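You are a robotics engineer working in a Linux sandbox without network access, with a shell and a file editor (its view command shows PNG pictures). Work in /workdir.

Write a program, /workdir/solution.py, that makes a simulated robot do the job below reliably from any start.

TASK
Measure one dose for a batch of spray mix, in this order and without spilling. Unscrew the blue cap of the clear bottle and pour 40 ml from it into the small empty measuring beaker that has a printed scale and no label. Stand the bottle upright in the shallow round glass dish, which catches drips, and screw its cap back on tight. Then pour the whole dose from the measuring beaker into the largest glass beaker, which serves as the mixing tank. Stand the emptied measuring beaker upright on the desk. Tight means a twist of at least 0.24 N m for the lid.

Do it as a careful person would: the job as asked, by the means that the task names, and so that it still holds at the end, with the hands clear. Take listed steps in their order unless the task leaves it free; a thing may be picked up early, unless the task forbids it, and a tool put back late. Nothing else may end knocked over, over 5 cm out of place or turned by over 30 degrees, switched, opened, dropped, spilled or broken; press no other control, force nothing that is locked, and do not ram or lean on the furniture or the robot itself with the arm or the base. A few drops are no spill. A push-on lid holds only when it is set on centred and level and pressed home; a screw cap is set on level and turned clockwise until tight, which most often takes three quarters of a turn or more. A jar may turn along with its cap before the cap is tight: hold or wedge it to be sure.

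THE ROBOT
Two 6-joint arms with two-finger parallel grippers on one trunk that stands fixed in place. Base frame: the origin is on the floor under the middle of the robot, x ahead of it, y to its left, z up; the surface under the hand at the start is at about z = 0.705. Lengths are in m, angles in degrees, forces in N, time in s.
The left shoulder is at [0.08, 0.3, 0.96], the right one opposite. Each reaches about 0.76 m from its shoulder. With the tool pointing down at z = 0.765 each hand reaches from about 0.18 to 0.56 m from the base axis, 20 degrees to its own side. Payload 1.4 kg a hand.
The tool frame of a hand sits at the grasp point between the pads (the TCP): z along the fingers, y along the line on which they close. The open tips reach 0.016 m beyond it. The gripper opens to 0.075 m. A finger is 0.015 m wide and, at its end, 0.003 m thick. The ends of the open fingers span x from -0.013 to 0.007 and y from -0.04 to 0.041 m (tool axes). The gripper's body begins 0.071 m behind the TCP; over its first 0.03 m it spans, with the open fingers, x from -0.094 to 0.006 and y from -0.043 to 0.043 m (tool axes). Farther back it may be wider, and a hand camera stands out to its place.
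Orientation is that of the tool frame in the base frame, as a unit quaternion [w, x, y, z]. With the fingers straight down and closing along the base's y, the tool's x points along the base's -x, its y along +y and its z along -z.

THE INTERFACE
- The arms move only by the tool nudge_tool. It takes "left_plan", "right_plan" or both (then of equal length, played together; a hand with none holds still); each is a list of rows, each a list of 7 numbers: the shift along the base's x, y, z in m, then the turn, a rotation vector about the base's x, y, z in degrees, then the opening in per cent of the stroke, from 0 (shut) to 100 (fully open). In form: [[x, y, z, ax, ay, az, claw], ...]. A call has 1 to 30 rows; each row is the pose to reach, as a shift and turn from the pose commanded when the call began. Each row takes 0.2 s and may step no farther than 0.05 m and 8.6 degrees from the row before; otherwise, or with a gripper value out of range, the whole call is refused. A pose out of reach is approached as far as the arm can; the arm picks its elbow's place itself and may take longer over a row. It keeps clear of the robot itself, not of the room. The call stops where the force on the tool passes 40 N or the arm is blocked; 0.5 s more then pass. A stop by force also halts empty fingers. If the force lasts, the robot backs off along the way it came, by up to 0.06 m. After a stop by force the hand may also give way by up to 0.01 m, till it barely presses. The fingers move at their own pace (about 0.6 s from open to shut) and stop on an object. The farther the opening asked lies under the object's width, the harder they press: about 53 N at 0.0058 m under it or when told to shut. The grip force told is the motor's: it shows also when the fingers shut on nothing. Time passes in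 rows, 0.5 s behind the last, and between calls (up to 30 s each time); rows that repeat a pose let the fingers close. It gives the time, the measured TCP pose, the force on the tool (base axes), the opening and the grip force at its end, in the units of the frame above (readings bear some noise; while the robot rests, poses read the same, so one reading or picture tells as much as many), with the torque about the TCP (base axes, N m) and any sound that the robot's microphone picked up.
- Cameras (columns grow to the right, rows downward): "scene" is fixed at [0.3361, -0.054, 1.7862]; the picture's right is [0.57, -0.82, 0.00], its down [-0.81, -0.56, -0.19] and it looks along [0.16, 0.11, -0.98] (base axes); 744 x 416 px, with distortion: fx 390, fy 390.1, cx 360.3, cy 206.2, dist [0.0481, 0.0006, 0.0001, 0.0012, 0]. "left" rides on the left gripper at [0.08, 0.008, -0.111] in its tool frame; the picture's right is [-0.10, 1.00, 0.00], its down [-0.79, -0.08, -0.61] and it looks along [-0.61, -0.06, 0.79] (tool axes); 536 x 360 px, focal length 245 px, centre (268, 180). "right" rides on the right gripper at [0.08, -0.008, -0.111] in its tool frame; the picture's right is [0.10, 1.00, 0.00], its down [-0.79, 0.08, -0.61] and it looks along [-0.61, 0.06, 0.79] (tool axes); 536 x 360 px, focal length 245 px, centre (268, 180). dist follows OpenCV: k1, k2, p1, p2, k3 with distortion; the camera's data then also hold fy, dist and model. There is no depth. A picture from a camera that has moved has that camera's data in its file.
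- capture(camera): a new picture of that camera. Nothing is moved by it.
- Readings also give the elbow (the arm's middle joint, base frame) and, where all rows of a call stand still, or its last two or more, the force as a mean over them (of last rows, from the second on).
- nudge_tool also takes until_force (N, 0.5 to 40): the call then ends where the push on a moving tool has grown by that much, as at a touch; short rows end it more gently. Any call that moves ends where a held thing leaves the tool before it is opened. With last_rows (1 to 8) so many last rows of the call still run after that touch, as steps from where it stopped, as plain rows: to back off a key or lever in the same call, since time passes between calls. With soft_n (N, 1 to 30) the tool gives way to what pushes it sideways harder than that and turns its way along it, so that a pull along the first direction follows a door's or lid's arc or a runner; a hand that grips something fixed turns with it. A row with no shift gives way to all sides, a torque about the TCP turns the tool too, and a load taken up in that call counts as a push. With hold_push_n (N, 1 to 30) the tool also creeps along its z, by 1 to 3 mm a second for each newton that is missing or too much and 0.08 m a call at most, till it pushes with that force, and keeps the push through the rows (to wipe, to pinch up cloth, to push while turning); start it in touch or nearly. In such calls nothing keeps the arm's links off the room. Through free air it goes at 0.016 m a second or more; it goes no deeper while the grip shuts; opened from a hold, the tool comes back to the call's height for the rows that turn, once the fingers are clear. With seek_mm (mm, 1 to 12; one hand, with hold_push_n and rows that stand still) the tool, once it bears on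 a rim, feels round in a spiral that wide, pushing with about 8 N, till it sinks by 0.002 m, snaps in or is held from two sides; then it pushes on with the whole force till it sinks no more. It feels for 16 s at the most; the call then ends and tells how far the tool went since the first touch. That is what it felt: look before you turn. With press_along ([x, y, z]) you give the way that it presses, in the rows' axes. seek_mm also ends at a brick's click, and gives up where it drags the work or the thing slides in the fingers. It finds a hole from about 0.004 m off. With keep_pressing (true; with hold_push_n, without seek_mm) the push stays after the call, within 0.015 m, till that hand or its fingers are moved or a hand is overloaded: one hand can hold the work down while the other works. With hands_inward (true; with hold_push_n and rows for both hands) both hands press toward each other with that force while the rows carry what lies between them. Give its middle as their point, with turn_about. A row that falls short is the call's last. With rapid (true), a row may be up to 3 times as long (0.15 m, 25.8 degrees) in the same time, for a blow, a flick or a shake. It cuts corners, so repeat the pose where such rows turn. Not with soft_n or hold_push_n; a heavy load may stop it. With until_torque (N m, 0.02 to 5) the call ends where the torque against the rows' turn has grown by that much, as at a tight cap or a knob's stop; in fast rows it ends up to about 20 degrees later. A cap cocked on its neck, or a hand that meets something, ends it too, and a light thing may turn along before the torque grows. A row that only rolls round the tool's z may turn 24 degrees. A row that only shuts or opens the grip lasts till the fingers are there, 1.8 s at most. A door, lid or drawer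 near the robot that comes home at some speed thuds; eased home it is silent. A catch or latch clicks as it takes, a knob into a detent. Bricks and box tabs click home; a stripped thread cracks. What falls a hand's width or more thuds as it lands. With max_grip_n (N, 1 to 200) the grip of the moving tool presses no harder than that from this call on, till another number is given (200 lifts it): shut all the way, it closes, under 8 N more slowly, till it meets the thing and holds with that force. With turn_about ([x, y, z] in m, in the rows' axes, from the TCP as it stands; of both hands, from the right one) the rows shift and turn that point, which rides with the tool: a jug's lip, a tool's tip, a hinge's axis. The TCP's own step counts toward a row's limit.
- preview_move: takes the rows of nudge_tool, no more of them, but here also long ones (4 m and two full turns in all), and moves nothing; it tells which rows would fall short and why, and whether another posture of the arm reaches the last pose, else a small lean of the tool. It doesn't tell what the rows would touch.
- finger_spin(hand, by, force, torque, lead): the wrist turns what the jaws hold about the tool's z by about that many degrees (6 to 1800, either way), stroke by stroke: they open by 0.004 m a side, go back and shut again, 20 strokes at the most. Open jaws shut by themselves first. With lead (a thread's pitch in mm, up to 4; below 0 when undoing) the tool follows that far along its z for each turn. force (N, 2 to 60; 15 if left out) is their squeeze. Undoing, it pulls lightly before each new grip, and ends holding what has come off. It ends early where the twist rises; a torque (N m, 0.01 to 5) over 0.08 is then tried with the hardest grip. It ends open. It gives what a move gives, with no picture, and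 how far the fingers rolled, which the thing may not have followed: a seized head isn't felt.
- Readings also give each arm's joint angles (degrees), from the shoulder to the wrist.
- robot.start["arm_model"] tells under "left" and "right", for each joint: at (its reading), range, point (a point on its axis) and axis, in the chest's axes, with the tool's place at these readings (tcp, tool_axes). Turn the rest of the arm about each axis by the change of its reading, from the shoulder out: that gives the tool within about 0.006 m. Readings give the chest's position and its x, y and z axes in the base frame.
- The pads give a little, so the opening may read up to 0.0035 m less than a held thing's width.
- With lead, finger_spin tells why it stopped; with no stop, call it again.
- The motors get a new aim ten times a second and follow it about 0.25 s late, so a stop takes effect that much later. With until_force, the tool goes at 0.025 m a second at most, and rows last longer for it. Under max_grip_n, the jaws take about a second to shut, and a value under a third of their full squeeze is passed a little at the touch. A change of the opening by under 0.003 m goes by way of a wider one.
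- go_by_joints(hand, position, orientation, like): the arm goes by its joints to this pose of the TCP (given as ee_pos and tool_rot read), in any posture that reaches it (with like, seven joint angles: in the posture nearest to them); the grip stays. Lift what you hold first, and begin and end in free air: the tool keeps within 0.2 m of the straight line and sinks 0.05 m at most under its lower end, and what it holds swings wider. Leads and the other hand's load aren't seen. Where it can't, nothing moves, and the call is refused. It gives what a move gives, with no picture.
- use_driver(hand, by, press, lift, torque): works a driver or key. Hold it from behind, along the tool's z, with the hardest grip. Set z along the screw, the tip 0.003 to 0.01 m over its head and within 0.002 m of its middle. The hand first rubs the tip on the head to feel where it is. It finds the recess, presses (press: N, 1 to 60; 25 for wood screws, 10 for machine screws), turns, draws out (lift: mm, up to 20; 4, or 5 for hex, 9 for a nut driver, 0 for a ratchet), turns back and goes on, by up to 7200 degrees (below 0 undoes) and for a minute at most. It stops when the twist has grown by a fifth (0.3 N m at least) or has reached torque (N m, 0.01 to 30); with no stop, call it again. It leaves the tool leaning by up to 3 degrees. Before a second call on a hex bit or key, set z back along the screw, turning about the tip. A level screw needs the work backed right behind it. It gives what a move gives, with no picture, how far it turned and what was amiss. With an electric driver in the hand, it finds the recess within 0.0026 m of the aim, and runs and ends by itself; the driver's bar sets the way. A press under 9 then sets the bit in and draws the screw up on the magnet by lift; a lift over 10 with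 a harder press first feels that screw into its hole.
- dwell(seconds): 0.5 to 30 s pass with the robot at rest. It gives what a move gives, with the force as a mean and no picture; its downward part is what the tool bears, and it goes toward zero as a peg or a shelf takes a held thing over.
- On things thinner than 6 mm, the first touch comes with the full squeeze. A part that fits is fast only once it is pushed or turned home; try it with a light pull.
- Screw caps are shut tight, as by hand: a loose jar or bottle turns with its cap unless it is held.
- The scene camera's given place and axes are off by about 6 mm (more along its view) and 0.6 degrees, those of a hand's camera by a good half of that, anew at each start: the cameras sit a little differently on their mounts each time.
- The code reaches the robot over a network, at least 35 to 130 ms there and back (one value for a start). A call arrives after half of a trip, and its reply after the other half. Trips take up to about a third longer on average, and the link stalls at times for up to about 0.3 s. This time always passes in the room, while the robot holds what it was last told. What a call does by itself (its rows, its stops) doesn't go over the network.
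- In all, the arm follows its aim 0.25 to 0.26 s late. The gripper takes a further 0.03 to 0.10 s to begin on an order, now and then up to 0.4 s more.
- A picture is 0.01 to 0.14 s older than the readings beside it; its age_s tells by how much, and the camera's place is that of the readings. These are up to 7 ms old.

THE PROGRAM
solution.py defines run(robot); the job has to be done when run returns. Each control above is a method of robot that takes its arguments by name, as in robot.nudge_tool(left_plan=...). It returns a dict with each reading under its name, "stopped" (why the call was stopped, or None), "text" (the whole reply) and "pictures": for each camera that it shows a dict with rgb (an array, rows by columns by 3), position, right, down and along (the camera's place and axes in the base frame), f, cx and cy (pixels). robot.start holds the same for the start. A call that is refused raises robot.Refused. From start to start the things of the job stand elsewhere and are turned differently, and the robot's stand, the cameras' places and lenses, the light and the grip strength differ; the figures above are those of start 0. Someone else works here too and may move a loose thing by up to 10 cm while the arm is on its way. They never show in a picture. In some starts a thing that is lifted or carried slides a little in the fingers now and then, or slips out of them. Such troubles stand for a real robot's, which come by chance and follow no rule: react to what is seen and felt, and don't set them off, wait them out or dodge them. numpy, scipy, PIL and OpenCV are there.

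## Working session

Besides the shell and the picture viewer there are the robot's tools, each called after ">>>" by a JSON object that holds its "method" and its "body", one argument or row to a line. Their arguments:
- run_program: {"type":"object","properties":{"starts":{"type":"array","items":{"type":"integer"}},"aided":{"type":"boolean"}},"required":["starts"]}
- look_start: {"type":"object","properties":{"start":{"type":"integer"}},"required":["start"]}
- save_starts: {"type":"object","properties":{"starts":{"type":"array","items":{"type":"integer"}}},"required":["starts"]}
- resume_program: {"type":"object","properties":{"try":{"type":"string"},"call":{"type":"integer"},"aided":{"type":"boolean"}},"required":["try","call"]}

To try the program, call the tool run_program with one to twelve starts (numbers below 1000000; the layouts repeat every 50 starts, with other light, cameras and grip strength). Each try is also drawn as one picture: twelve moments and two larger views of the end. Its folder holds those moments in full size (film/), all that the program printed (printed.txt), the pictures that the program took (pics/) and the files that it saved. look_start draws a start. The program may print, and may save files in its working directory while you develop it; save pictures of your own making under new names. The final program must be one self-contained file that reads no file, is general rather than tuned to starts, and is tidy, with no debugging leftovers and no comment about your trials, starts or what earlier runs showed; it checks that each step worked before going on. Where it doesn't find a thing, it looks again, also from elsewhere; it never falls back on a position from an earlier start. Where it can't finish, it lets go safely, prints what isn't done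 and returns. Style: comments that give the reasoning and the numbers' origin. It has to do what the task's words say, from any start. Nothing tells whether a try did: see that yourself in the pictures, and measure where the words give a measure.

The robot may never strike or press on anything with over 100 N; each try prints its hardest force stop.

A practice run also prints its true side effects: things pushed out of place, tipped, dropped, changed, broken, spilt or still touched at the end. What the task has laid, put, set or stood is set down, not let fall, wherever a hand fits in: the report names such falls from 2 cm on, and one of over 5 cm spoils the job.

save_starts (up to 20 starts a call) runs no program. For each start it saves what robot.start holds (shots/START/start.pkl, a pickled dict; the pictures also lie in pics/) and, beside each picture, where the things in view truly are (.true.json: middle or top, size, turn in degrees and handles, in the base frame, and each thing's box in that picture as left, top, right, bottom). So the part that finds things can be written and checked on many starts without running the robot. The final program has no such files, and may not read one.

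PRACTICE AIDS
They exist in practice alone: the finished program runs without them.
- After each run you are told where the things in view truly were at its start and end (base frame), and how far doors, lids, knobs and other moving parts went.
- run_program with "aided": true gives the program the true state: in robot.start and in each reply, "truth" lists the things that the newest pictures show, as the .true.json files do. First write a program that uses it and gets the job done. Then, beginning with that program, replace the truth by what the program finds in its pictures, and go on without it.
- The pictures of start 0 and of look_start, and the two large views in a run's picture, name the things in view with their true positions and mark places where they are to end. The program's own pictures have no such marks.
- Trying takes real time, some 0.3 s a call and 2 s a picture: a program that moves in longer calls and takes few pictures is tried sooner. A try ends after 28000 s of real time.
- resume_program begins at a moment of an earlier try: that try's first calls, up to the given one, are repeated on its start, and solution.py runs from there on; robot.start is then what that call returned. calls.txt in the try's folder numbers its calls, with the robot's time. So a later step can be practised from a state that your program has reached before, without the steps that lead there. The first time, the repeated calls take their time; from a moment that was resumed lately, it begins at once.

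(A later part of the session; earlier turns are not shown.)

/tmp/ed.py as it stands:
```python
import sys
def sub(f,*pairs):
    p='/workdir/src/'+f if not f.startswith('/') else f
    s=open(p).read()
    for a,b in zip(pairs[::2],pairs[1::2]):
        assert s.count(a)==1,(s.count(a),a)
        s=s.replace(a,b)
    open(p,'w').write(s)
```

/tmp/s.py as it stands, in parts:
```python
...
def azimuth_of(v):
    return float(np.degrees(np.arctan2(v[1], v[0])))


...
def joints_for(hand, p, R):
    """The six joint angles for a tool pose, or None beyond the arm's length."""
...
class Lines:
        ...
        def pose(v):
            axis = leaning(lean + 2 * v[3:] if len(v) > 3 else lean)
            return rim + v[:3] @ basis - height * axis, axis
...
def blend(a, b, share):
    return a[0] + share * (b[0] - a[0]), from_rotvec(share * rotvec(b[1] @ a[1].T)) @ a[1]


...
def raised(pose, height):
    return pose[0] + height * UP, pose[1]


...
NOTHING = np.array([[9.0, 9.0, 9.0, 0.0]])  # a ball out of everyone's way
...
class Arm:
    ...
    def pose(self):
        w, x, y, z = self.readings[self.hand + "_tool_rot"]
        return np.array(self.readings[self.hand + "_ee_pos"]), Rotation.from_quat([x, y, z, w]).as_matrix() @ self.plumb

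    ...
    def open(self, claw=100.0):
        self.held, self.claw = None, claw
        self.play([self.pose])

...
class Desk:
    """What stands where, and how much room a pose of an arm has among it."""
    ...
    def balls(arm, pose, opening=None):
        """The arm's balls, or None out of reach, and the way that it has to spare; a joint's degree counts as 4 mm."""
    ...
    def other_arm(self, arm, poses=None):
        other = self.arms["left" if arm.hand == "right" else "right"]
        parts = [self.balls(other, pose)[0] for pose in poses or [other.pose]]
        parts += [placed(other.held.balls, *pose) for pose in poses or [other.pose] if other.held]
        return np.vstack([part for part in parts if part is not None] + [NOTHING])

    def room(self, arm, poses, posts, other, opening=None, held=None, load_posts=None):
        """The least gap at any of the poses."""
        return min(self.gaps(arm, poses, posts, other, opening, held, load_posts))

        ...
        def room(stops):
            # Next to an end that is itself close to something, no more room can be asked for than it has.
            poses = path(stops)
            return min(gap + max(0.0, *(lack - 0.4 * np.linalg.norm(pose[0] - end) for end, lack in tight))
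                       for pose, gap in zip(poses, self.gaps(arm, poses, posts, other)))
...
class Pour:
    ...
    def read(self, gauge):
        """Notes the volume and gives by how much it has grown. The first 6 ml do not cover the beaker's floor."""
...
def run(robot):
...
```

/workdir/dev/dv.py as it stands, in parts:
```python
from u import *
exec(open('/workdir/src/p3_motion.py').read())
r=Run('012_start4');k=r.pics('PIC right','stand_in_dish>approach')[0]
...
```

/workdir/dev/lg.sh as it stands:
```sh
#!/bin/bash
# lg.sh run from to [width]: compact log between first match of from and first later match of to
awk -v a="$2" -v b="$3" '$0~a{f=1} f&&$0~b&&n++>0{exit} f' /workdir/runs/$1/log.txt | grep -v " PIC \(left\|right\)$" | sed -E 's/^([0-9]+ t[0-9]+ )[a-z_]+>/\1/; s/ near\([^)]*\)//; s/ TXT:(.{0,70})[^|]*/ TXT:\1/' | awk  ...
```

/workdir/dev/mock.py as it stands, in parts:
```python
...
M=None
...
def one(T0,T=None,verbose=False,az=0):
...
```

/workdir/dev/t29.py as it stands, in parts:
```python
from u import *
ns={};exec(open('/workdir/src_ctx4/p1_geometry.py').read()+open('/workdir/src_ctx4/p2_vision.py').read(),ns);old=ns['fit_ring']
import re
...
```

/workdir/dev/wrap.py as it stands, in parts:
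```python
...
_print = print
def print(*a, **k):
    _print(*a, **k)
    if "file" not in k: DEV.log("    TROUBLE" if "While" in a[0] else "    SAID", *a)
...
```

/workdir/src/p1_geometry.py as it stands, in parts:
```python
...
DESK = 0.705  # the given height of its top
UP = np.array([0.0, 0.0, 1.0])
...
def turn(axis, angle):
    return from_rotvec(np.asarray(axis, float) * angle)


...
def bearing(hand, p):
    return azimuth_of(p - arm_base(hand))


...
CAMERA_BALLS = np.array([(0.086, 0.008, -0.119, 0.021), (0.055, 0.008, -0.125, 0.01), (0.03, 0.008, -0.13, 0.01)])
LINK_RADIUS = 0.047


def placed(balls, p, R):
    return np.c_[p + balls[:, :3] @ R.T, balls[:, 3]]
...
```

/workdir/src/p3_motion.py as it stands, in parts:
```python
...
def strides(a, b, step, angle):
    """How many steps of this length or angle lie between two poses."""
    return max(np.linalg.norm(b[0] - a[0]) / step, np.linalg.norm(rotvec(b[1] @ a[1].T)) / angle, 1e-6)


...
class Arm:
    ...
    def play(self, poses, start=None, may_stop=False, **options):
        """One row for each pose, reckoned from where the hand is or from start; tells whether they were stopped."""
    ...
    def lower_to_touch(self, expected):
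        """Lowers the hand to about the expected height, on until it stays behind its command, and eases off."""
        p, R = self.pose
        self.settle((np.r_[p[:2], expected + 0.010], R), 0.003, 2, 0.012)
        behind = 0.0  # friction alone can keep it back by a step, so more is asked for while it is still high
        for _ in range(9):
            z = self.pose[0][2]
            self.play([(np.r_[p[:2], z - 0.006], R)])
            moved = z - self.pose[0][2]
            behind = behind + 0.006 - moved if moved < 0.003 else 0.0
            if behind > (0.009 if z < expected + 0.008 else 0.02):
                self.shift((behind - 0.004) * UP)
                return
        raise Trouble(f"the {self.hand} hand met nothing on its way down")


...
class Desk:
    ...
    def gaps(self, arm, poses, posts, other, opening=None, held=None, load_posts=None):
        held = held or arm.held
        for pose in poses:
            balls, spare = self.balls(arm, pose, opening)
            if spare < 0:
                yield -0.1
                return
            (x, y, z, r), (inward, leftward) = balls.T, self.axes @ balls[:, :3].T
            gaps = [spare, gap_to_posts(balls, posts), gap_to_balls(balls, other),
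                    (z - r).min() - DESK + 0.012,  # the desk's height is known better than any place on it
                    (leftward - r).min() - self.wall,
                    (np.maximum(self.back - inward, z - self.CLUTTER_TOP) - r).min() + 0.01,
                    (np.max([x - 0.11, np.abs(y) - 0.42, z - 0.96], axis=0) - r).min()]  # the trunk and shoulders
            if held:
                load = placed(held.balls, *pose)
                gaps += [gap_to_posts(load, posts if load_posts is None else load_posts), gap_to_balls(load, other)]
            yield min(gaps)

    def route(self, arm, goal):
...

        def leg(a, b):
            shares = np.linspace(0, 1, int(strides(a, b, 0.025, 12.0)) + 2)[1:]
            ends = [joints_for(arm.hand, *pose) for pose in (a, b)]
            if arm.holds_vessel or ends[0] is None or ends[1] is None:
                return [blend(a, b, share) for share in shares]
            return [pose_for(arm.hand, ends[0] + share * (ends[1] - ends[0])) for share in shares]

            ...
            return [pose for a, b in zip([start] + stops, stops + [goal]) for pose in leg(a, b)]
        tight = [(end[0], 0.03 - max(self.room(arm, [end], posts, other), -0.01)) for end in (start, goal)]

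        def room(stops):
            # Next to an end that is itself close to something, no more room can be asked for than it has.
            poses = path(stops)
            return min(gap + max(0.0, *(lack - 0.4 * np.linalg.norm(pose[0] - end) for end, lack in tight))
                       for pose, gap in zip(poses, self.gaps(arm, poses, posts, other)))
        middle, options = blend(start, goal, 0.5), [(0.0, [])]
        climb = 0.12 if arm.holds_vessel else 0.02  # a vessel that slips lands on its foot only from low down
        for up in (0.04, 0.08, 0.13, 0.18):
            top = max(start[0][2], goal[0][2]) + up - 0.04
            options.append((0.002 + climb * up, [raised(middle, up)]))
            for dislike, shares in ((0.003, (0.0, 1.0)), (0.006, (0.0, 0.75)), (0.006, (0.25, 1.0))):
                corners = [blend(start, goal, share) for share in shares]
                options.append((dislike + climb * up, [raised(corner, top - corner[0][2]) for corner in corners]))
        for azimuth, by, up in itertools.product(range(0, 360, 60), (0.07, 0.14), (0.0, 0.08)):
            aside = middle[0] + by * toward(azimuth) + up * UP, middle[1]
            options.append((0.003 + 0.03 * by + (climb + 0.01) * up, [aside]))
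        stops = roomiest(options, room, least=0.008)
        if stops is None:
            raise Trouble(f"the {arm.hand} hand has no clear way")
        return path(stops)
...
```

```bash
cd /workdir; dev/lg.sh 029_start144 "recap" "return_dish" 210 | cut -c1-215 | head -130
```

```text
244 t349 slide_dish R6 d(-21,44,-1) r(-1,0,6) c0 ->(585,-150,778) F(-5,0,2) M(-5,4,0) o63.6  TXT:stops so far: 3 |B(589,-156,776) t1 y36 |D(593,-162,712) t0 y-20
245 t351 slide_dish R7 d(-23,48,-1) r(-0,1,7) c0 ->(564,-102,777) F(-4,-1,1) M(2,0,2) o63.6  TXT:stops so far: 3 |B(569,-109,775) t0 y43 |D(572,-115,712) t0 y-14
246 t353 slide_dish R6 d(-24,42,-1) r(-0,0,7) c0 ->(541,-59,778) F(1,-1,1) M(-2,6,3) o63.6  TXT:stops so far: 3 |B(546,-66,776) t1 y49 |D(548,-74,712) t0 y-11
247 t355 slide_dish R6 d(-22,42,-1) r(1,-0,6) c0 ->(520,-18,778) F(-7,-1,2) M(5,-3,0) o63.6  TXT:stops so far: 3 |B(526,-25,776) t1 y55 |D(530,-32,712) t0 y-7
248 t356 slide_dish R1 d(-2,1,-1) r(0,1,0) c0 ->(521,-17,777) F(-3,-2,2) M(-8,-1,-3) o63.6  TXT:stops so far: 3
249 t356 straighten_bottle>relax R1 d(5,-12,-0) r(1,-0,-1) c0 ->(522,-22,778) F(7,-0,-2) M(-25,0,1) o63.6  TXT:stops so far: 3
250 t358 straighten_bottle>open R1 d(0,0,0) r(0,0,0) c100 ->(521,-21,778) F(1,-1,0) M(0,-1,-2) o75.1  TXT:stops so far: 3
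251 t359 straighten_bottle>grip_bottle>settle R1 d(0,4,-3) r(-3,0,-0) c100 ->(519,-21,770) F(-5,-2,1) M(13,-4,5) o75.1  TXT:stops so far: 3
252 t360 straighten_bottle>grip_bottle>settle R1 d(3,4,5) r(-1,-1,0) c100 ->(518,-17,769) F(-3,-1,-1) M(6,-6,5) o75.1  TXT:stops so far: 3 {fit_ring -> (521.8,-20.2,825.9) ax(0,0,57)}
254 t361 straighten_bottle>grip_bottle>settle R1 d(3,0,7) r(0,-1,0) c100 ->(521,-17,773) F(9,-0,-4) M(6,5,7) o75.1  TXT:stops so far: 3
255 t362 straighten_bottle>grip_bottle>shut_on R1 d(0,0,0) r(0,0,0) c0 ->(521,-16,774) F(3,0,0) M(7,5,4) o63.8  TXT:stops so far: 3 {fit_ring -> (522.2,-20.3,826.5) ax(0,0,57)}
257 t365 seat_cap>travel L11 d(259,-300,54) r(-18,-26,-6) c0 ->(526,-23,888) F(-6,5,1) M(1,3,-7) o32.0  TXT:stops so far: 3 |L(524,-20,883) t14 y-10
258 t366 seat_cap>settle L1 d(1,-4,3) r(-0,-1,0) c0 ->(530,-27,893) F(-7,5,1) M(-6,-5,-3) o32.0  TXT:stops so far: 3 |L(528,-24,889) t15 y-10
259 t367 seat_cap>wait L2 d(0,0,0) r(0,0,0) c0 ->(530,-27,893) F(-4,3,1) M(-2,1,-4) o32.0  TXT:stops so far: 3 {cap_from_side -> (528.1,-26.5,887.3)} {fit_ring -> (527.5,-28.1,824.0) ax(0,1,57)}
261 t368 seat_cap L1 d(-4,3,-8) r(0,1,0) c0 ->(526,-26,888) F(4,-1,1) M(4,5,-11) o32.0  TXT:stops so far: 3 |L(525,-23,883) t15 y-10 {cap_from_side -> (525.4,-25.1,882.2)} {fit_ring -> (527.6,-28.1,824.1) ax(0,
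263 t369 seat_cap L1 d(-2,1,-8) r(-0,0,-0) c0 ->(525,-25,882) F(1,-0,2) M(7,3,0) o32.0  TXT:stops so far: 3 |L(523,-22,878) t14 y-10 {cap_from_side -> (523.6,-24.1,876.3)} {fit_ring -> (527.7,-28.2,823.6) ax(0,
265 t370 seat_cap L1 d(0,-0,-8) r(-0,0,-0) c0 ->(525,-24,874) F(-4,1,3) M(5,-6,1) o32.0  TXT:stops so far: 3 |L(523,-23,869) t14 y-10 {cap_from_side -> (524.3,-24.0,867.6)} {fit_ring -> (529.3,-27.3,823.6) ax(-
267 t371 seat_cap L1 d(1,0,-8) r(-0,-0,0) c0 ->(527,-24,865) F(-1,0,3) M(11,5,4) o32.0  TXT:stops so far: 3 |L(524,-23,861) t14 y-10 {cap_from_side -> (525.5,-23.9,859.0)} {fit_ring -> (528.9,-26.3,823.2) ax(1,
269 t372 seat_cap L1 d(-0,0,-7) r(-0,-0,0) c0 ->(528,-26,858) F(-0,-1,2) M(10,6,8) o32.0  TXT:stops so far: 3 |L(525,-24,854) t14 y-10 {cap_from_side -> (526.3,-25.0,852.1)} {fit_ring -> (527.5,-25.5,823.7) ax(
271 t374 seat_cap L1 d(-3,2,0) r(0,-0,-0) c0 ->(527,-26,858) F(2,-2,1) M(12,12,8) o32.0  TXT:stops so far: 3 |L(525,-24,854) t16 y-10 {cap_from_side -> (526.1,-25.0,852.1)} {fit_ring -> (527.9,-25.9,823.6) ax(1
273 t374 seat_cap L1 d(-2,2,0) r(1,1,0) c0 ->(524,-23,854) F(3,-2,-0) M(-2,2,1) o32.0  TXT:stops so far: 3 |L(521,-21,849) t14 y-10 {cap_from_side -> (522.3,-22.2,847.8)} {fit_ring -> (528.0,-25.6,824.0) ax(1,0
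275 t376 seat_cap>press L4 d(0,0,-10) r(0,0,0) c0 ->(524,-23,853) F(1,-0,6) M(3,6,2) o32.0  TXT:stops so far: 3 {cap_from_side -> (522.5,-22.2,847.2)} {fit_ring -> (527.5,-25.0,823.6) ax(0,1,57)}
277 t378 seat_cap>press L4 d(0,0,-10) r(0,0,0) c0 ->(527,-24,847) F(-2,-0,3) M(4,12,0) o32.0  TXT:stops so far: 3 |L(525,-23,843) t15 y-10 {cap_from_side -> (526.1,-23.8,841.2)} {fit_ring -> (527.9,-25.9,823.0)
279 t380 seat_cap>press L6 d(0,0,-2) r(7,10,0) c0 ->(527,-25,845) F(-6,5,1) M(-4,12,-2) o32.0  TXT:stops so far: 3 |B(526,-23,776) t1 y56 |L(525,-22,841) t2 y-11 {cap_from_side -> (525.0,-23.9,839.6)} {fit_ring
281 t382 screw_tight>twist L7 d(0,0,-1) r(-0,0,-50) c0 ->(525,-26,844) F(-10,4,2) M(0,22,11) o31.9 until_torque=0.45 TXT:stops so far: 3 |D(529,-30,712) t0 y-6 |L(524,-23,840) t1 y-60
282 t383 screw_tight>shift L1 d(0,0,13) r(0,0,0) c0 ->(523,-24,846) F(-10,3,-1) M(-20,-9,8) o31.9  TXT:stops so far: 3 |B(524,-21,777) t1 y56 |D(528,-27,712) t0 y-6 |L(523,-
283 t384 screw_tight>regrip_cap>open L1 d(0,0,0) r(0,0,0) c72 ->(521,-23,846) F(-1,0,1) M(-7,-4,2) o53.9  TXT:stops so far: 3
284 t385 screw_tight>regrip_cap>twist L3 d(3,-1,-1) r(0,-0,20) c72 ->(523,-21,835) F(10,-4,-2) M(-4,6,-10) o53.9  TXT:stops so far: 3
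285 t387 screw_tight>regrip_cap>twist L4 d(0,-3,10) r(-0,-0,31) c72 ->(521,-22,843) F(10,-5,-1) M(2,6,-9) o53.9  TXT:stops so far: 3 |B(526,-23,776) t0 y55 |L(526,-23,840) t0 y-61 {cap_from_side -> (531.6,-29.7
287 t388 screw_tight>regrip_cap>grip_cap>settle L1 d(11,-7,0) r(-1,-2,-1) c72 ->(527,-26,847) F(-6,2,1) M(4,2,-2) o53.9  TXT:stops so far: 3 |B(528,-25,776) t0 y55 |L(528,-25,840) t0 y-62
288 t388 screw_tight>regrip_cap>grip_cap>settle L1 d(5,-4,-4) r(-0,-1,-0) c72 ->(532,-30,846) F(-8,7,1) M(-15,-16,-8) o53.9  TXT:stops so far: 3 |B(530,-29,776) t0 y54 |L(531,-28,840) t0 y-62 {cap_from_side -> 
290 t389 screw_tight>regrip_cap>grip_cap>settle L1 d(3,-3,-4) r(0,-0,0) c72 ->(536,-35,847) F(-8,7,2) M(-34,-25,-16) o53.9  TXT:stops so far: 3 |B(533,-33,776) t1 y53 |L(535,-33,840) t1 y-63
291 t390 screw_tight>regrip_cap>grip_cap>settle L1 d(-1,2,-4) r(0,0,0) c72 ->(536,-36,847) F(-3,3,4) M(-26,-12,-19) o54.2  TXT:stops so far: 3 {cap_from_side -> (537.6,-38.1,838.9)}
293 t391 screw_tight>regrip_cap>grip_cap>settle L1 d(2,-2,-4) r(0,0,0) c72 ->(538,-38,846) F(-10,8,4) M(-45,-27,-24) o53.8  TXT:stops so far: 3 |B(535,-35,776) t1 y52 |D(529,-29,712) t0 y-6 |L(536,-
294 t392 screw_tight>regrip_cap>grip_cap>settle L1 d(-1,-1,-3) r(0,1,0) c72 ->(539,-39,846) F(-9,9,4) M(-50,-39,-29) o53.8  TXT:stops so far: 3 |B(536,-37,776) t2 y52 |D(530,-31,712) t0 y-6 |L(538,- {cap_from_s
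296 t393 screw_tight>regrip_cap>grip_cap>settle L1 d(1,-3,-4) r(0,0,0) c72 ->(541,-42,846) F(-14,10,4) M(-65,-37,-31) o53.7  TXT:stops so far: 3 |B(538,-40,776) t2 y51 |D(532,-34,712) t0 y-6 |L(540,-
297 t394 screw_tight>regrip_cap>grip_cap>settle L1 d(-1,-0,-4) r(0,0,0) c72 ->(541,-43,846) F(-9,9,7) M(-63,-29,-41) o53.7  TXT:stops so far: 3 {cap_from_side -> (542.7,-45.4,838.6)}
299 t395 screw_tight>regrip_cap>grip_cap>settle L1 d(1,-3,-4) r(0,0,0) c72 ->(545,-46,846) F(-11,10,6) M(-71,-40,-42) o53.7  TXT:stops so far: 3 |B(541,-44,776) t2 y51 |D(534,-38,712) t0 y-6 |L(543,-
300 t396 screw_tight>regrip_cap>grip_cap>settle L1 d(-2,1,-3) r(0,0,0) c72 ->(545,-46,846) F(-5,6,8) M(-69,-26,-44) o53.7  TXT:stops so far: 3
301 t397 screw_tight>regrip_cap>grip_cap>shut_on L1 d(0,0,0) r(0,0,0) c0 ->(544,-48,845) F(-8,7,7) M(1,6,-10) o32.5  TXT:stops so far: 3 |L(543,-46,840) t2 y-66
302 t399 screw_tight>twist L7 d(-17,23,-1) r(-0,-0,-50) c0 ->(532,-33,843) F(-10,3,5) M(-14,15,9) o32.5 until_torque=0.45 TXT:stops so far: 3 |B(534,-32,776) t2 y54 |L(531,-33,840) t2 y-114
303 t400 screw_tight>regrip_cap>open L1 d(0,0,0) r(0,0,0) c72 ->(530,-28,833) F(-2,1,1) M(-11,-2,-1) o54.4  TXT:stops so far: 3 |B(532,-30,776) t2 y54 |L(531,-30,840) t2 y-114
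304 t401 screw_tight>regrip_cap>twist L3 d(2,-5,10) r(0,-0,18) c72 ->(527,-26,820) F(11,-5,-2) M(4,7,-8) o54.4  TXT:stops so far: 3
305 t402 screw_tight>regrip_cap>twist L4 d(5,-7,24) r(0,0,30) c72 ->(524,-27,835) F(-1,3,-2) M(-39,-37,-27) o54.3  TXT:stops so far: 3 |B(534,-33,776) t1 y52 |L(534,-33,840) t1 y-116 {cap_from_side -> (540.2,-4
307 t404 screw_tight>regrip_cap>grip_cap>settle L2 d(16,-13,8) r(-3,-3,1) c72 ->(533,-34,844) F(-14,12,1) M(-35,-43,-31) o54.3  TXT:stops so far: 3 |B(535,-35,776) t2 y52 |L(537,-35,840) t2 y-117
308 t404 screw_tight>regrip_cap>grip_cap>settle L1 d(7,-6,-2) r(-2,-2,0) c72 ->(539,-39,844) F(-4,2,1) M(-22,-36,-31) o54.3  TXT:stops so far: 3 |B(538,-38,776) t2 y51 |L(540,-38,840) t2 y-117 {cap_from_side ->
310 t405 screw_tight>regrip_cap>grip_cap>settle L1 d(6,-5,-1) r(-0,-0,-0) c72 ->(544,-45,844) F(-14,10,1) M(-45,-46,-30) o54.3  TXT:stops so far: 3 |B(541,-43,777) t3 y50 |L(544,-43,840) t3 y-118 {cap_from_side
312 t406 screw_tight>regrip_cap>grip_cap>settle L1 d(4,-3,0) r(0,0,0) c72 ->(547,-49,844) F(-13,11,1) M(-56,-65,-44) o54.3  TXT:stops so far: 3 |B(543,-46,777) t4 y49 |D(535,-40,712) t0 y-6 |L(547,- {cap_from_s
314 t407 screw_tight>regrip_cap>grip_cap>settle L1 d(4,-3,0) r(0,-0,0) c72 ->(550,-52,845) F(-15,12,3) M(-68,-66,-49) o54.3  TXT:stops so far: 3 |B(545,-49,777) t4 y48 |D(536,-43,712) t0 y-6 |L(550,- {cap_from_
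316 t408 screw_tight>regrip_cap>grip_cap>settle L1 d(4,-4,-0) r(0,-0,0) c72 ->(553,-55,845) F(-17,13,2) M(-74,-74,-56) o54.3  TXT:stops so far: 3 |B(547,-53,777) t5 y47 |D(538,-47,712) t0 y-7 |L(553,-
317 t409 screw_tight>regrip_cap>grip_cap>shut_on L1 d(0,0,0) r(0,0,0) c0 ->(552,-58,846) F(-14,11,3) M(-52,-61,-42) o32.5  TXT:stops so far: 3 |L(552,-59,841) t6 y-117
318 t412 screw_tight>twist L7 d(-25,33,-1) r(0,-0,-50) c0 ->(538,-32,844) F(-2,0,0) M(32,-15,9) o32.5 until_torque=0.45 TXT:stops so far: 3 |B(536,-32,776) t3 y51 |D(534,-37,712) t0 y-6 |L(536,-
319 t413 screw_tight>regrip_cap>open L1 d(0,0,0) r(0,0,0) c72 ->(537,-32,844) F(-3,2,0) M(-3,-2,2) o54.3  TXT:left hand out of reach, approached as far as the arm can: row 1 (row 1|B(534,-32,776) t3 y52 |L(534,
320 t414 screw_tight>regrip_cap>twist L3 d(1,0,1) r(0,0,20) c72 ->(544,-33,844) F(7,-3,-0) M(2,7,-9) o54.3  TXT:stops so far: 3
321 t416 screw_tight>regrip_cap>twist L4 d(-6,1,1) r(-0,0,31) c72 ->(537,-29,845) F(-5,5,-1) M(-20,-21,-26) o54.2  TXT:stops so far: 3 {cap_from_side -> (534.3,-38.3,840.0)}
323 t417 screw_tight>regrip_cap>grip_cap>settle L1 d(-3,-10,-1) r(2,-0,-3) c72 ->(537,-30,848) F(-8,8,-2) M(-49,-7,-14) o54.1  TXT:stops so far: 3 |B(534,-33,778) t3 y52 |L(534,-36,842) t3 y-162
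324 t417 screw_tight>regrip_cap>grip_cap>settle L1 d(-3,-9,-4) r(0,-0,-2) c72 ->(539,-36,849) F(-10,11,1) M(-67,-14,-6) o54.2  TXT:stops so far: 3 |B(537,-38,779) t4 y51 |L(536,-41,842) t4 y-163 {cap_from_side 
326 t418 screw_tight>regrip_cap>grip_cap>settle L1 d(-3,-11,-3) r(-0,0,-1) c72 ->(540,-41,850) F(0,6,3) M(-62,14,-13) o54.0  TXT:stops so far: 3 |B(539,-42,779) t4 y51 |L(538,-46,842) t4 y-163
327 t419 screw_tight>regrip_cap>grip_cap>settle L1 d(-4,-6,-3) r(-0,0,-1) c72 ->(540,-42,849) F(-6,12,2) M(-67,6,-14) o53.8  TXT:stops so far: 3 {cap_from_side -> (537.3,-53.3,842.1)}
329 t420 screw_tight>regrip_cap>grip_cap>settle L1 d(-3,-11,-3) r(-0,0,-0) c72 ->(542,-49,848) F(-10,16,4) M(-97,10,-29) o53.8  TXT:stops so far: 3 |B(541,-49,778) t4 y50 |D(537,-40,712) t0 y-7 |L(540,-
330 t421 screw_tight>regrip_cap>grip_cap>settle L1 d(-4,-4,-2) r(-0,0,-1) c72 ->(541,-49,848) F(-9,15,3) M(-88,-11,-18) o53.8  TXT:stops so far: 3 {cap_from_side -> (539.2,-60.6,841.0)}
332 t422 screw_tight>regrip_cap>grip_cap>settle L1 d(-2,-11,-3) r(-0,0,-1) c72 ->(541,-50,848) F(-5,12,4) M(-85,2,-17) o53.8  TXT:left hand out of reach, approached as far as the arm can: row 1 (row 1
333 t423 screw_tight>regrip_cap>grip_cap>settle L1 d(-2,-11,-3) r(-0,0,-1) c72 ->(541,-50,848) F(-4,12,3) M(-86,3,-20) o53.8  TXT:left hand out of reach, approached as far as the arm can: row 1 (row 1 {cap_from
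335 t424 screw_tight>regrip_cap>grip_cap>settle L1 d(-2,-11,-3) r(-0,0,-1) c72 ->(541,-50,848) F(-6,12,4) M(-87,4,-18) o53.8  TXT:left hand out of reach, approached as far as the arm can: row 1 (row 1
336 t425 screw_tight>regrip_cap>grip_cap>settle L1 d(-2,-11,-3) r(-0,0,-1) c72 ->(541,-50,848) F(-5,12,4) M(-85,4,-21) o53.8  TXT:left hand out of reach, approached as far as the arm can: row 1 (row 1 {TROUBLE 
337 t426 open L1 d(0,0,0) r(0,0,0) c100 ->(545,-45,848) F(-5,14,3) M(-94,3,-26) o74.0  TXT:stops so far: 3 |B(540,-52,778) t4 y50 |L(539,-57,841) t4 y-163
338 t427 withdraw>settle L5 d(-33,22,25) r(0,0,0) c100 ->(500,-46,852) F(10,-5,-4) M(-2,9,-2) o75.0  TXT:stops so far: 3 |B(524,-27,777) t5 y54 |D(529,-28,712) t0 y-5 |L(523,-
339 t429 withdraw>settle L4 d(12,23,21) r(-1,0,3) c100 ->(500,-40,878) F(-4,2,-1) M(-2,-10,8) o74.8  TXT:stops so far: 3 |L(525,-32,840) t5 y-138
340 t430 withdraw>settle L2 d(-1,34,19) r(2,-1,3) c100 ->(501,-10,901) F(3,-3,-1) M(-8,-3,5) o74.8  TXT:stops so far: 3 {plan_station (520,-20) 99 -87}
341 t431 slide_dish R1 d(-1,1,-1) r(0,-0,0) c0 ->(520,-17,774) F(4,-0,-0) M(4,8,5) o63.3  TXT:stops so far: 3
342 t432 slide_dish R1 d(-1,1,-1) r(0,-0,0) c0 ->(521,-17,774) F(5,-1,-0) M(-21,4,2) o63.3  TXT:stops so far: 3 |B(526,-26,777) t4 y53
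343 t432 straighten_bottle>relax R1 d(-4,-10,-10) r(2,2,-1) c0 ->(521,-22,774) F(1,1,2) M(-5,2,-7) o63.3  TXT:stops so far: 3 |B(525,-29,778) t6 y53 |L(525,-36,841) t6 y-139
344 t433 straighten_bottle>open R1 d(0,0,0) r(0,0,0) c100 ->(521,-22,775) F(-4,-0,1) M(-3,-5,-2) o74.9  TXT:stops so far: 3 |B(526,-22,775) t0 y53 |L(526,-22,839) t0 y-139
345 t434 straighten_bottle>grip_bottle>settle R1 d(0,4,2) r(-2,-0,0) c100 ->(518,-21,770) F(10,-1,-3) M(13,1,6) o74.9  TXT:stops so far: 3
346 t435 straighten_bottle>grip_bottle>settle R1 d(3,3,7) r(-1,-1,0) c100 ->(518,-20,770) F(-5,-1,-0) M(4,0,4) o74.9  TXT:stops so far: 3 {fit_cap -> (521.1,-17.7,839.9)}
348 t436 straighten_bottle>grip_bottle>settle R1 d(3,5,8) r(0,-1,0) c100 ->(522,-14,779) F(-5,-2,0) M(0,-6,0) o74.9  TXT:stops so far: 3
349 t437 straighten_bottle>grip_bottle>shut_on R1 d(0,0,0) r(0,0,0) c0 ->(522,-14,780) F(3,-1,-0) M(7,1,0) o63.6  TXT:stops so far: 3 |B(528,-21,775) t0 y54 |L(528,-21,839) t0 y-138 {fit_cap -> (523.4,-17.0,840
351 t438 reach_for_cap>travel L1 d(-5,13,-21) r(0,1,-2) c100 ->(494,9,878) F(2,-1,-0) M(3,2,7) o74.8  TXT:stops so far: 3
352 t439 reach_for_cap>settle L1 d(1,-5,1) r(-1,-1,-1) c100 ->(496,5,880) F(4,-3,0) M(9,10,10) o74.8  TXT:stops so far: 3
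353 t440 reach_for_cap>wait L2 d(0,0,0) r(0,0,0) c100 ->(496,5,880) F(2,-2,-0) M(6,0,6) o74.8  TXT:stops so far: 3 {cap_from_side -> (530.4,-22.0,837.9)}
355 t442 reach_for_cap>grip_cap>settle L4 d(35,-27,-38) r(-0,-0,0) c100 ->(529,-21,850) F(-9,7,-0) M(-26,-13,-12) o74.7  TXT:stops so far: 3
356 t442 reach_for_cap>grip_cap>settle L1 d(1,-1,-8) r(0,0,0) c100 ->(532,-23,849) F(-5,4,5) M(-19,-7,-9) o74.7  TXT:stops so far: 3 |B(529,-23,776) t0 y53 |L(530,-23,839) t0 y-139 {cap_from_side -> (531.3,-27.
358 t443 reach_for_cap>grip_cap>settle L1 d(-0,-5,-8) r(0,1,0) c100 ->(535,-27,849) F(-11,9,3) M(-44,-29,-24) o74.7  TXT:stops so far: 3 |B(532,-27,776) t1 y52 |L(533,-27,839) t1 y-139
359 t444 reach_for_cap>grip_cap>settle L1 d(-4,0,-8) r(1,1,0) c100 ->(535,-29,848) F(-11,9,4) M(-59,-15,-27) o74.7  TXT:stops so far: 3 |B(533,-29,776) t1 y52 {cap_from_side -> (535.4,-33.1,837.2)}
361 t445 reach_for_cap>grip_cap>settle L1 d(0,-4,-7) r(1,1,-0) c100 ->(539,-35,848) F(-8,9,6) M(-73,-24,-35) o74.7  TXT:stops so far: 3 |B(536,-34,776) t1 y51 |L(537,-34,839) t1 y-140
362 t446 reach_for_cap>grip_cap>settle L1 d(-3,2,-7) r(1,1,0) c100 ->(538,-35,848) F(-6,7,8) M(-77,-21,-36) o74.7  TXT:stops so far: 3 {cap_from_side -> (538.5,-38.9,837.3)}
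364 t447 reach_for_cap>grip_cap>settle L1 d(0,-4,-7) r(1,0,0) c100 ->(542,-40,848) F(-8,11,8) M(-97,-29,-44) o74.6  TXT:stops so far: 3 |B(540,-40,776) t2 y50 |D(532,-35,712) t0 y-6 |L(541,-
365 t448 reach_for_cap>grip_cap>settle L1 d(-3,1,-6) r(1,1,-0) c100 ->(541,-41,847) F(-6,7,9) M(-89,-20,-43) o74.6  TXT:stops so far: 3 {cap_from_side -> (542.1,-45.3,836.9)}
367 t449 reach_for_cap>grip_cap>settle L1 d(1,-4,-6) r(1,1,-0) c100 ->(545,-45,846) F(-13,15,11) M(-123,-42,-54) o74.6  TXT:stops so far: 3 |B(542,-44,776) t2 y49 |D(534,-39,712) t0 y-6 |L(545,-
368 t450 reach_for_cap>grip_cap>settle L1 d(-3,0,-5) r(0,1,0) c100 ->(545,-46,846) F(-6,8,12) M(-118,-35,-46) o74.6  TXT:stops so far: 3
369 t451 reach_for_cap>grip_cap>shut_on L1 d(0,0,0) r(0,0,0) c0 ->(542,-52,844) F(-8,7,11) M(-31,-26,-27) o32.2  TXT:stops so far: 3 |B(542,-47,776) t4 y47 |L(545,-50,840) t4 y-137
370 t454 screw_tight>twist L7 d(0,0,-1) r(-0,0,-50) c0 ->(534,-51,844) F(-0,3,12) M(-18,69,15) o32.2 until_torque=0.45 TXT:stops so far: 3 |B(538,-46,777) t5 y51 |L(536,-50,840) t5 y176
371 t454 screw_tight>regrip_cap>open L1 d(0,0,0) r(0,0,0) c72 ->(528,-42,807) F(-8,6,4) M(-36,-4,1) o54.5  TXT:stops so far: 3 |B(531,-29,777) t5 y52 |D(532,-32,712) t0 y-5 |L(529,-
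372 t456 screw_tight>regrip_cap>twist L3 d(6,-9,36) r(0,-0,18) c72 ->(530,-43,817) F(1,4,-0) M(-78,-74,-46) o54.6  TXT:stops so far: 3 |B(529,-32,782) t6 y50 |L(533,-38,844) t6 y176
373 t457 screw_tight>regrip_cap>twist L4 d(4,-8,27) r(-0,-0,31) c72 ->(519,-40,828) F(-10,10,-3) M(-52,-118,-39) o54.0  TXT:stops so far: 3 |B(531,-39,781) t9 y48 |L(539,-45,843) t9 y173 {cap_from_side -> (544.
375 t459 screw_tight>regrip_cap>grip_cap>settle L4 d(25,-13,21) r(-10,-7,2) c72 ->(527,-42,827) F(-7,4,-1) M(26,-58,-25) o54.8  TXT:stops so far: 3 |B(534,-41,778) t7 y47 |L(541,-45,840) t7 y173
376 t460 screw_tight>regrip_cap>grip_cap>settle L2 d(17,-10,23) r(-5,-4,-0) c72 ->(529,-39,824) F(-1,-1,-0) M(14,0,2) o54.3  STOP:stopped in row 2 (left hand): the arm was blocked (hand on the other arm); the c
377 t461 open L1 d(0,0,0) r(0,0,0) c100 ->(531,-39,825) F(1,-2,0) M(15,1,1) o74.9  TXT:stops so far: 4
378 t463 withdraw>settle L5 d(-33,23,25) r(0,0,0) c100 ->(500,-17,846) F(8,-6,-2) M(9,-4,2) o74.9  TXT:stops so far: 4
379 t464 withdraw>settle L2 d(14,-10,53) r(0,-0,-0) c100 ->(512,-26,897) F(-1,0,-2) M(0,-10,-1) o74.9  TXT:stops so far: 4 {plan_station (520,-20) 99 -95}
380 t466 slide_dish R4 d(-11,17,-1) r(1,-8,6) c0 ->(520,-20,780) F(3,-2,-0) M(-10,10,-1) o63.3  TXT:stops so far: 4 |B(526,-28,777) t4 y53 |D(532,-29,712) t0 y-4 |L(525,-
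381 t466 slide_dish R1 d(-1,3,-1) r(0,-0,1) c0 ->(519,-16,780) F(-4,-1,1) M(3,3,2) o63.3  TXT:stops so far: 4 |B(524,-25,777) t4 y53 |D(531,-26,712) t0 y-3 |L(523,-
382 t468 straighten_bottle>relax R2 d(4,-20,-8) r(1,10,-6) c0 ->(525,-28,780) F(-7,1,3) M(-8,-19,4) o63.3  TXT:stops so far: 4 |B(529,-32,778) t8 y49 |L(534,-39,840) t8 y175
383 t469 straighten_bottle>open R1 d(0,0,0) r(0,0,0) c100 ->(525,-26,780) F(2,-0,-0) M(-2,1,1) o74.8  TXT:stops so far: 4 |B(526,-23,775) t0 y54 |L(526,-23,838) t0 y179
384 t470 straighten_bottle>grip_bottle>settle R2 d(-6,10,-2) r(-2,-6,3) c100 ->(517,-23,769) F(4,0,-1) M(9,10,-2) o74.8  TXT:stops so far: 4
385 t471 straighten_bottle>grip_bottle>settle R1 d(2,7,9) r(0,-3,1) c100 ->(515,-17,770) F(0,0,-2) M(8,4,-2) o74.8  TXT:stops so far: 4 {fit_cap -> (521.4,-19.4,839.7)}
387 t472 straighten_bottle>grip_bottle>settle R1 d(6,1,7) r(1,-1,-0) c100 ->(519,-16,773) F(-1,-1,-2) M(2,1,0) o74.8  TXT:stops so far: 4
388 t473 straighten_bottle>grip_bottle>settle R1 d(2,-0,4) r(0,-0,-0) c100 ->(522,-16,778) F(4,0,-4) M(1,0,0) o74.8  TXT:stops so far: 4
389 t474 straighten_bottle>grip_bottle>shut_on R1 d(0,0,0) r(0,0,0) c0 ->(522,-16,780) F(-2,0,-0) M(5,-3,-2) o63.3  TXT:stops so far: 4 {fit_cap -> (523.4,-20.6,840.1)}
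391 t475 reach_for_cap>travel L2 d(-14,31,-19) r(-5,-3,-8) c100 ->(501,-0,881) F(7,-5,-1) M(9,7,8) o74.9  TXT:stops so far: 4
392 t476 reach_for_cap>settle L1 d(-2,5,-2) r(0,-0,0) c100 ->(498,3,878) F(3,-3,-1) M(-4,-1,-7) o74.9  TXT:stops so far: 4
393 t477 reach_for_cap>wait L2 d(0,0,0) r(0,0,0) c100 ->(498,3,878) F(4,-3,-0) M(1,6,0) o74.9  TXT:stops so far: 4 {cap_from_side -> (528.8,-24.0,837.6)}
395 t478 reach_for_cap>grip_cap>settle L4 d(31,-27,-36) r(0,-0,0) c100 ->(528,-20,851) F(-5,4,1) M(1,3,-3) o74.9  TXT:stops so far: 4
396 t479 reach_for_cap>grip_cap>settle L1 d(1,-4,-9) r(0,0,0) c100 ->(528,-25,841) F(-9,6,1) M(-7,-12,-14) o74.9  TXT:stops so far: 4 {cap_from_side -> (527.4,-26.9,837.5)}
398 t481 reach_for_cap>grip_cap>shut_on L1 d(0,0,0) r(0,0,0) c0 ->(528,-26,841) F(-6,2,1) M(-6,-8,-1) o32.5  TXT:stops so far: 4
399 t484 screw_tight>twist L13 d(0,0,-1) r(-0,0,-50) c0 ->(527,-26,840) F(-14,4,-0) M(3,2,11) o32.5 until_torque=0.45 TXT:stops so far: 4 |L(527,-24,838) t1 y130
400 t487 screw_tight>regrip_cap>open L1 d(0,0,0) r(0,0,0) c72 ->(527,-26,841) F(0,-0,-0) M(2,0,3) o54.2  TXT:stops so far: 4
401 t488 screw_tight>regrip_cap>twist L3 d(0,0,-0) r(-0,-0,20) c72 ->(530,-27,831) F(8,-4,-1) M(0,5,-8) o54.2  TXT:stops so far: 4
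402 t489 screw_tight>regrip_cap>twist L4 d(-3,1,9) r(0,-0,30) c72 ->(526,-25,839) F(6,-3,-1) M(-14,-12,-14) o54.2  TXT:stops so far: 4 {cap_from_side -> (529.4,-30.0,837.9)}
404 t490 screw_tight>regrip_cap>grip_cap>settle L1 d(3,-5,3) r(-0,-0,0) c72 ->(526,-26,840) F(4,-0,-1) M(-15,6,-11) o54.2  TXT:stops so far: 4 |B(528,-26,776) t0 y53 |L(528,-26,838) t0 y130
405 t491 screw_tight>regrip_cap>grip_cap>settle L1 d(3,-4,2) r(-1,-1,-1) c72 ->(528,-28,844) F(-7,5,-1) M(2,-2,-2) o54.2  TXT:stops so far: 4 {cap_from_side -> (529.7,-31.6,837.1)}
407 t492 screw_tight>regrip_cap>grip_cap>settle L1 d(1,-3,-3) r(-0,-0,-0) c72 ->(530,-31,845) F(-10,8,2) M(-13,-11,-9) o54.1  TXT:stops so far: 4
408 t493 screw_tight>regrip_cap>grip_cap>settle L1 d(-0,-1,-4) r(0,0,-0) c72 ->(531,-32,845) F(-2,3,0) M(-10,-4,-5) o54.2  TXT:stops so far: 4 |B(529,-28,776) t0 y53 |L(530,-28,838) t0 y130 {cap_from_side -> (5
410 t494 screw_tight>regrip_cap>grip_cap>settle L1 d(-0,-1,-4) r(0,1,-0) c72 ->(532,-34,844) F(-7,5,1) M(-16,-18,-9) o54.2  TXT:stops so far: 4 |B(531,-30,776) t0 y52 |L(531,-30,838) t0 y129
411 t495 screw_tight>regrip_cap>grip_cap>settle L1 d(-1,1,-3) r(0,0,0) c72 ->(532,-34,844) F(-5,5,4) M(-23,-10,-17) o54.2  TXT:stops so far: 4 {cap_from_side -> (532.2,-35.9,836.6)}
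413 t496 screw_tight>regrip_cap>grip_cap>settle L1 d(1,-1,-3) r(0,-0,0) c72 ->(533,-36,844) F(-10,8,3) M(-37,-26,-16) o54.2  TXT:stops so far: 4 |B(532,-32,776) t0 y52 |L(532,-32,838) t0 y129
414 t497 screw_tight>regrip_cap>grip_cap>settle L1 d(-1,-0,-3) r(0,0,0) c72 ->(534,-37,844) F(-4,5,4) M(-29,-13,-19) o54.2  TXT:stops so far: 4 {cap_from_side -> (533.5,-37.3,836.6)}
416 t498 screw_tight>regrip_cap>grip_cap>settle L1 d(-0,-1,-3) r(1,0,-0) c72 ->(535,-38,844) F(-8,8,4) M(-48,-23,-24) o54.2  TXT:stops so far: 4 |B(533,-34,776) t0 y52 |L(533,-34,838) t0 y129
417 t498 screw_tight>regrip_cap>grip_cap>settle L1 d(-1,1,-3) r(0,0,0) c72 ->(535,-38,843) F(-7,8,4) M(-48,-20,-28) o54.2  TXT:stops so far: 4
```

```bash
cd /workdir; cat dev/rp.py; sed -n 80,140p dev/wrap.py
```

```text
import sys
src=''.join(open('/workdir/src/%s.py'%f).read() for f in ('p1_geometry','p2_vision','p3_motion','p4_job'))
REPLAY=(sys.argv[1],int(sys.argv[2]) if len(sys.argv)>2 else 10**6)
exec(compile(src+open('/workdir/dev/wrap.py').read(),'sol','exec'))
run(None)
_spy(Gauge, "__init__", lambda o, g, *a: "q%.2f" % g.rim_edge[2].mean())
_spy(Pour, "tip_to", lambda o, p, *a: "%.1f read %.2f" % (p.tilt, angle_between(p.right.pose[1] @ p.right.held.axis, UP)))
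_spy(Pour, "watch", lambda o, p: "rim%s" % _g(p.rim))
_spy(Job, "survey", lambda o, j: str({k: _f(v[:2]) for k, v in j.feet.items()}) + " front %.3f back %.3f cams %s %s" % (j.desk.front, j.desk.back, _g(j.left.camera), _g(j.right.camera)))
_spy(Job, "plan_station", lambda o, j: "%s %.0f %.0f" % (_f(j.station[0][:2]), *j.station[1:]))
_print = print
def print(*a, **k):
    _print(*a, **k)
    if "file" not in k: DEV.log("    TROUBLE" if "While" in a[0] else "    SAID", *a)
def _keep(o, arm):
    _pickle.dump((DEV.k, o.position, o.axes, arm.pose, arm.held and (arm.held.name, arm.held.foot, arm.held.axis)), DEV.views); DEV.views.flush()
_look = Arm.look
def look(self):
    o = _look(self); _keep(o, self); return o
Arm.look = look
_job_run = run
def run(robot):
    global DEV
    DEV = Dev(robot, REPLAY)
    _job_run(DEV)
```

```bash
cd /workdir; grep -h "survey {" runs/029_start*/log.txt | cut -c1-200; cat > dev/k7.py <<'E'
import sys;a=sys.argv[1:];sys.argv=['x']
src=''.join(open('/workdir/src_bak13/%s.py'%f).read() for f in ('p1_geometry','p2_vision','p3_motion','p3b_dose','p4_job'))
REPLAY=(a[0],10**6)
exec(compile(src+open('/workdir/dev/wrap.py').read(),'sol','exec'))
import pickle
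_route=Desk.route
def route(self,arm,goal):
    try: return _route(self,arm,goal)
    except Trouble:
        posts,other=self.posts(),self.other_arm(arm)
        _print('FAIL',arm.hand,np.round(arm.pose[0],3),round(arm.heading),'->',np.round(goal[0],3),round(azimuth_of(goal[1][:,2])),joints_for(arm.hand,*arm.pose),joints_for(arm.hand,*goal))
        _print({k:np.round(v,3) for k,v in self.feet.items()},self.back,self.front)
        for up in (0,.04,.08,.13,.18):
            top=max(arm.pose[0][2],goal[0][2])+up-.04
            a_,b_=[raised(e,max(0,top-e[0][2])) for e in (arm.pose,goal)]
            ps=[blend(a_,b_,s) for s in np.linspace(0,1,12)]
            _print(up,[round(1000*self.room(arm,[p],posts,other)) for p in ps],[round(1000*self.room(arm,[p],posts,NOTHING)) for p in ps],[round(1000*self.balls(arm,p)[1]) for p in ps])
        sys.exit()
Desk.route=route
run(None)
E
time python dev/k7.py 029_start294;
```

```text
    survey {'bottle': '(657,-348)', 'dish': '(740,-184)', 'tank': '(402,-12)', 'beaker': '(604,-124)'} front 0.192 back 0.490 cams (84.0,5.4,-111.7) (78.6,-8.6,-111.9)
    survey {'bottle': '(663,-341)', 'dish': '(749,-173)', 'tank': '(403,-3)', 'beaker': '(611,-114)'} front 0.202 back 0.502 cams (81.9,9.9,-108.4) (79.5,-5.9,-111.7)
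    survey {'bottle': '(669,-339)', 'dish': '(752,-174)', 'tank': '(410,-6)', 'beaker': '(615,-114)'} front 0.207 back 0.504 cams (82.4,7.8,-113.2) (75.2,-8.5,-108.4)
    survey {'bottle': '(674,-364)', 'dish': '(756,-197)', 'tank': '(404,-31)', 'beaker': '(616,-141)'} front 0.182 back 0.486 cams (83.7,10.2,-117.2) (81.6,-7.0,-111.8)
    survey {'bottle': '(679,-353)', 'dish': '(763,-184)', 'tank': '(411,-16)', 'beaker': '(623,-126)'} front 0.202 back 0.501 cams (86.0,8.0,-112.0) (80.0,-8.0,-111.0)
    survey {'bottle': '(674,-350)', 'dish': '(759,-183)', 'tank': '(412,-17)', 'beaker': '(621,-124)'} front 0.202 back 0.501 cams (80.6,8.9,-113.2) (83.2,-7.6,-112.8)
The measuring beaker holds 41.1 ml.
FAIL right [0.363 0.224 0.827] 118 -> [ 0.434 -0.252  0.823] 73 [ 44.86880068  72.77919109  52.25495616  30.13036931  36.49427243
 116.48238883] [-18.61180434  42.82307323 115.85003177  23.34728675  31.93670466
  88.871569  ]
{'bottle': array([0.378, 0.198, 0.756]), 'dish': array([ 0.599, -0.22 ,  0.705]), 'tank': array([ 0.404, -0.031,  0.705]), 'beaker': array([0.283, 0.201, 0.705])} 0.4858884623867039 0.18177669529663704
0 [6, 1, -100, -100, -28, -44, -38, -31, 12, 56, 92, 91] [6, 1, -100, -100, -28, -44, -38, -31, 12, 56, 92, 91] [6, 1, -1, -1, 3, 11, 23, 38, 57, 78, 98, 108]
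0.04 [6, 1, -100, -100, -28, -44, -38, -31, 12, 56, 95, 95] [6, 1, -100, -100, -28, -44, -38, -31, 12, 56, 95, 95] [6, 1, -1, -1, 3, 11, 23, 38, 57, 78, 98, 108]
0.08 [6, 1, -100, -100, -2, -32, -30, -30, 12, 56, 98, 108] [6, 1, -100, -100, -2, -32, -30, -30, 12, 56, 98, 108] [6, 1, -1, -1, 3, 11, 23, 38, 57, 78, 98, 108]
0.13 [6, 1, -100, -100, 3, 11, 18, 19, 27, 61, 98, 103] [6, 1, -100, -100, 3, 11, 18, 19, 27, 61, 98, 103] [6, 1, -1, -1, 3, 11, 23, 38, 57, 78, 98, 103]
0.18 [6, 1, -100, -100, 3, 11, 23, 38, 57, 78, 98, 94] [6, 1, -100, -100, 3, 11, 23, 38, 57, 78, 98, 94] [6, 1, -1, -1, 3, 11, 23, 38, 57, 78, 98, 94]
real	0m30.039s
user	0m29.589s
sys	0m0.473s
```

```bash
cd /workdir; cat > /tmp/e2.py <<'E'
from ed import sub
sub('p3_motion.py',
'''                    (np.max([x - 0.11, np.abs(y) - 0.42, z - 0.96], axis=0) - r).min()]  # the trunk and shoulders
''','''                    *((np.max([x - front, np.abs(y) - end, z - top], axis=0) - r).min() for front, end, top in BODY)]
''',
'''        def leg(a, b):
            shares = np.linspace(0, 1, int(strides(a, b, 0.025, 12.0)) + 2)[1:]
            ends = [joints_for(arm.hand, *pose) for pose in (a, b)]
            if arm.holds_vessel or ends[0] is None or ends[1] is None:
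                return [blend(a, b, share) for share in shares]
''','''        def between(a, b, share):
            """The wrist's range turns with the arm, so the fingers' angle to its bearing is what changes evenly."""
            p, R = blend(a, b, share)
            even = (1 - share) * bearing(arm.hand, a[0]) + share * bearing(arm.hand, b[0])
            return p, turn(UP, bearing(arm.hand, p) - even) @ R

        def leg(a, b):
            shares = np.linspace(0, 1, int(strides(a, b, 0.025, 12.0)) + 2)[1:]
            ends = [joints_for(arm.hand, *pose) for pose in (a, b)]
            if arm.holds_vessel or ends[0] is None or ends[1] is None:
                return [between(a, b, share) for share in shares]
''',
'middle, options = blend(start, goal, 0.5), [(0.0, [])]','middle, options = between(start, goal, 0.5), [(0.0, [])]',
'corners = [blend(start, goal, share) for share in shares]','corners = [between(start, goal, share) for share in shares]',
'''            self.play([(np.r_[p[:2], z - 0.006], R)])
''','''            if self.play([(np.r_[p[:2], z - 0.006], R)], may_stop=True):  # a stop takes the pressure off by itself
                return
''')
sub('p1_geometry.py','''LINK_RADIUS = 0.047
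''','''LINK_RADIUS = 0.047
# The shoulders and the beam that bears them, as the scene camera shows them: front, half width and top of each.
BODY = [(0.11, 0.42, 0.96), (0.165, 0.445, 0.86)]
''')
E
PYTHONPATH=/tmp python /tmp/e2.py; cd dev; cat > k8.py <<'E'
import sys,re;a=sys.argv[1:];sys.argv=['x']
from mock import *
import mock
P=lambda x,y: np.array([x/1000,y/1000,DESK])
V={144:((657,-348),(740,-184),(402,-12),(604,-124)),194:((663,-341),(749,-173),(403,-3),(611,-114)),244:((669,-339),(752,-174),(410,-6),(615,-114)),294:((674,-364),(756,-197),(404,-31),(616,-141)),344:((679,-353),(763,-184),(411,-16),(623,-126)),44:((674,-350),(759,-183),(412,-17),(621,-124)),94:((678,-329),(763,-163),(413,5),(622,-105))}
def scene(s): return {k:P(*v) for k,v in zip(('bottle','dish','tank','beaker'),V[s])}
if __name__=='__main__':
  for s in map(int,a):
    txt,info=one(scene(s),az=45)
    print(s,txt[:300],info,np.round(mock.M.T['beaker'][:2],2),[round(1000*l[1]) for l in LOG if l[0]=='route' and l[1] is not None and l[1]<.02],flush=True)
E
(python k8.py 144 194 244 > o1.txt &  python k8.py 294 344 44 > o2.txt; wait); cat o1.txt o2.txt
```

```text
144 39.9 ml.   dv0.31 t405 c268 p78 cpu42 spare5 W(0.52,-0.02) drag0.27 plan_pour:4 find_station:6 plan_beaker_grip:6 plan_emptying:18 fetch_beaker:12 route:13 fetch_dish:11 [0.3  0.18] [14, 13]
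194 39.9 ml.   dv0.32 t401 c267 p78 cpu39 spare6 W(0.52,-0.02) drag0.28 plan_pour:4 find_station:6 plan_beaker_grip:6 plan_emptying:18 fetch_beaker:12 route:9 fetch_dish:11 [0.28 0.2 ] [9, 9]
244 While trying to unscrew the cap: the right hand has no clear way While trying to unscrew the cap: the right hand has no clear way While trying to unscrew the cap: the right hand has no clear way While trying to unscrew the cap: the right hand has no clear way While trying to unscrew the cap: the rig t84 c65 p10 cpu36 spare-99 plan_pour:4 find_station:5 plan_beaker_grip:5 plan_emptying:18 fetch_beaker:18 withdraw:11 fetch_dish:7 set_aside:11 take_bottle.plan:19 [ 0.46 -0.1 ] []
294 39.9 ml.   dv0.33 t403 c265 p78 cpu20 spare11 W(0.52,-0.04) drag0.28 plan_pour:5 find_station:8 plan_emptying:18 route:12 fetch_dish:11 [0.28 0.18] [12, 15]
344 39.9 ml.   dv0.34 t398 c267 p78 cpu36 spare11 W(0.52,-0.04) drag0.28 plan_pour:4 find_station:8 plan_beaker_grip:6 plan_emptying:18 fetch_beaker:12 route:9 fetch_dish:9 [0.32 0.18] [9, 9]
44 39.9 ml.   dv0.33 t395 c262 p77 cpu38 spare11 W(0.52,-0.04) drag0.28 plan_pour:4 find_station:8 plan_beaker_grip:6 plan_emptying:18 fetch_beaker:12 route:9 fetch_dish:11 [0.32 0.18] [9, 9]
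```

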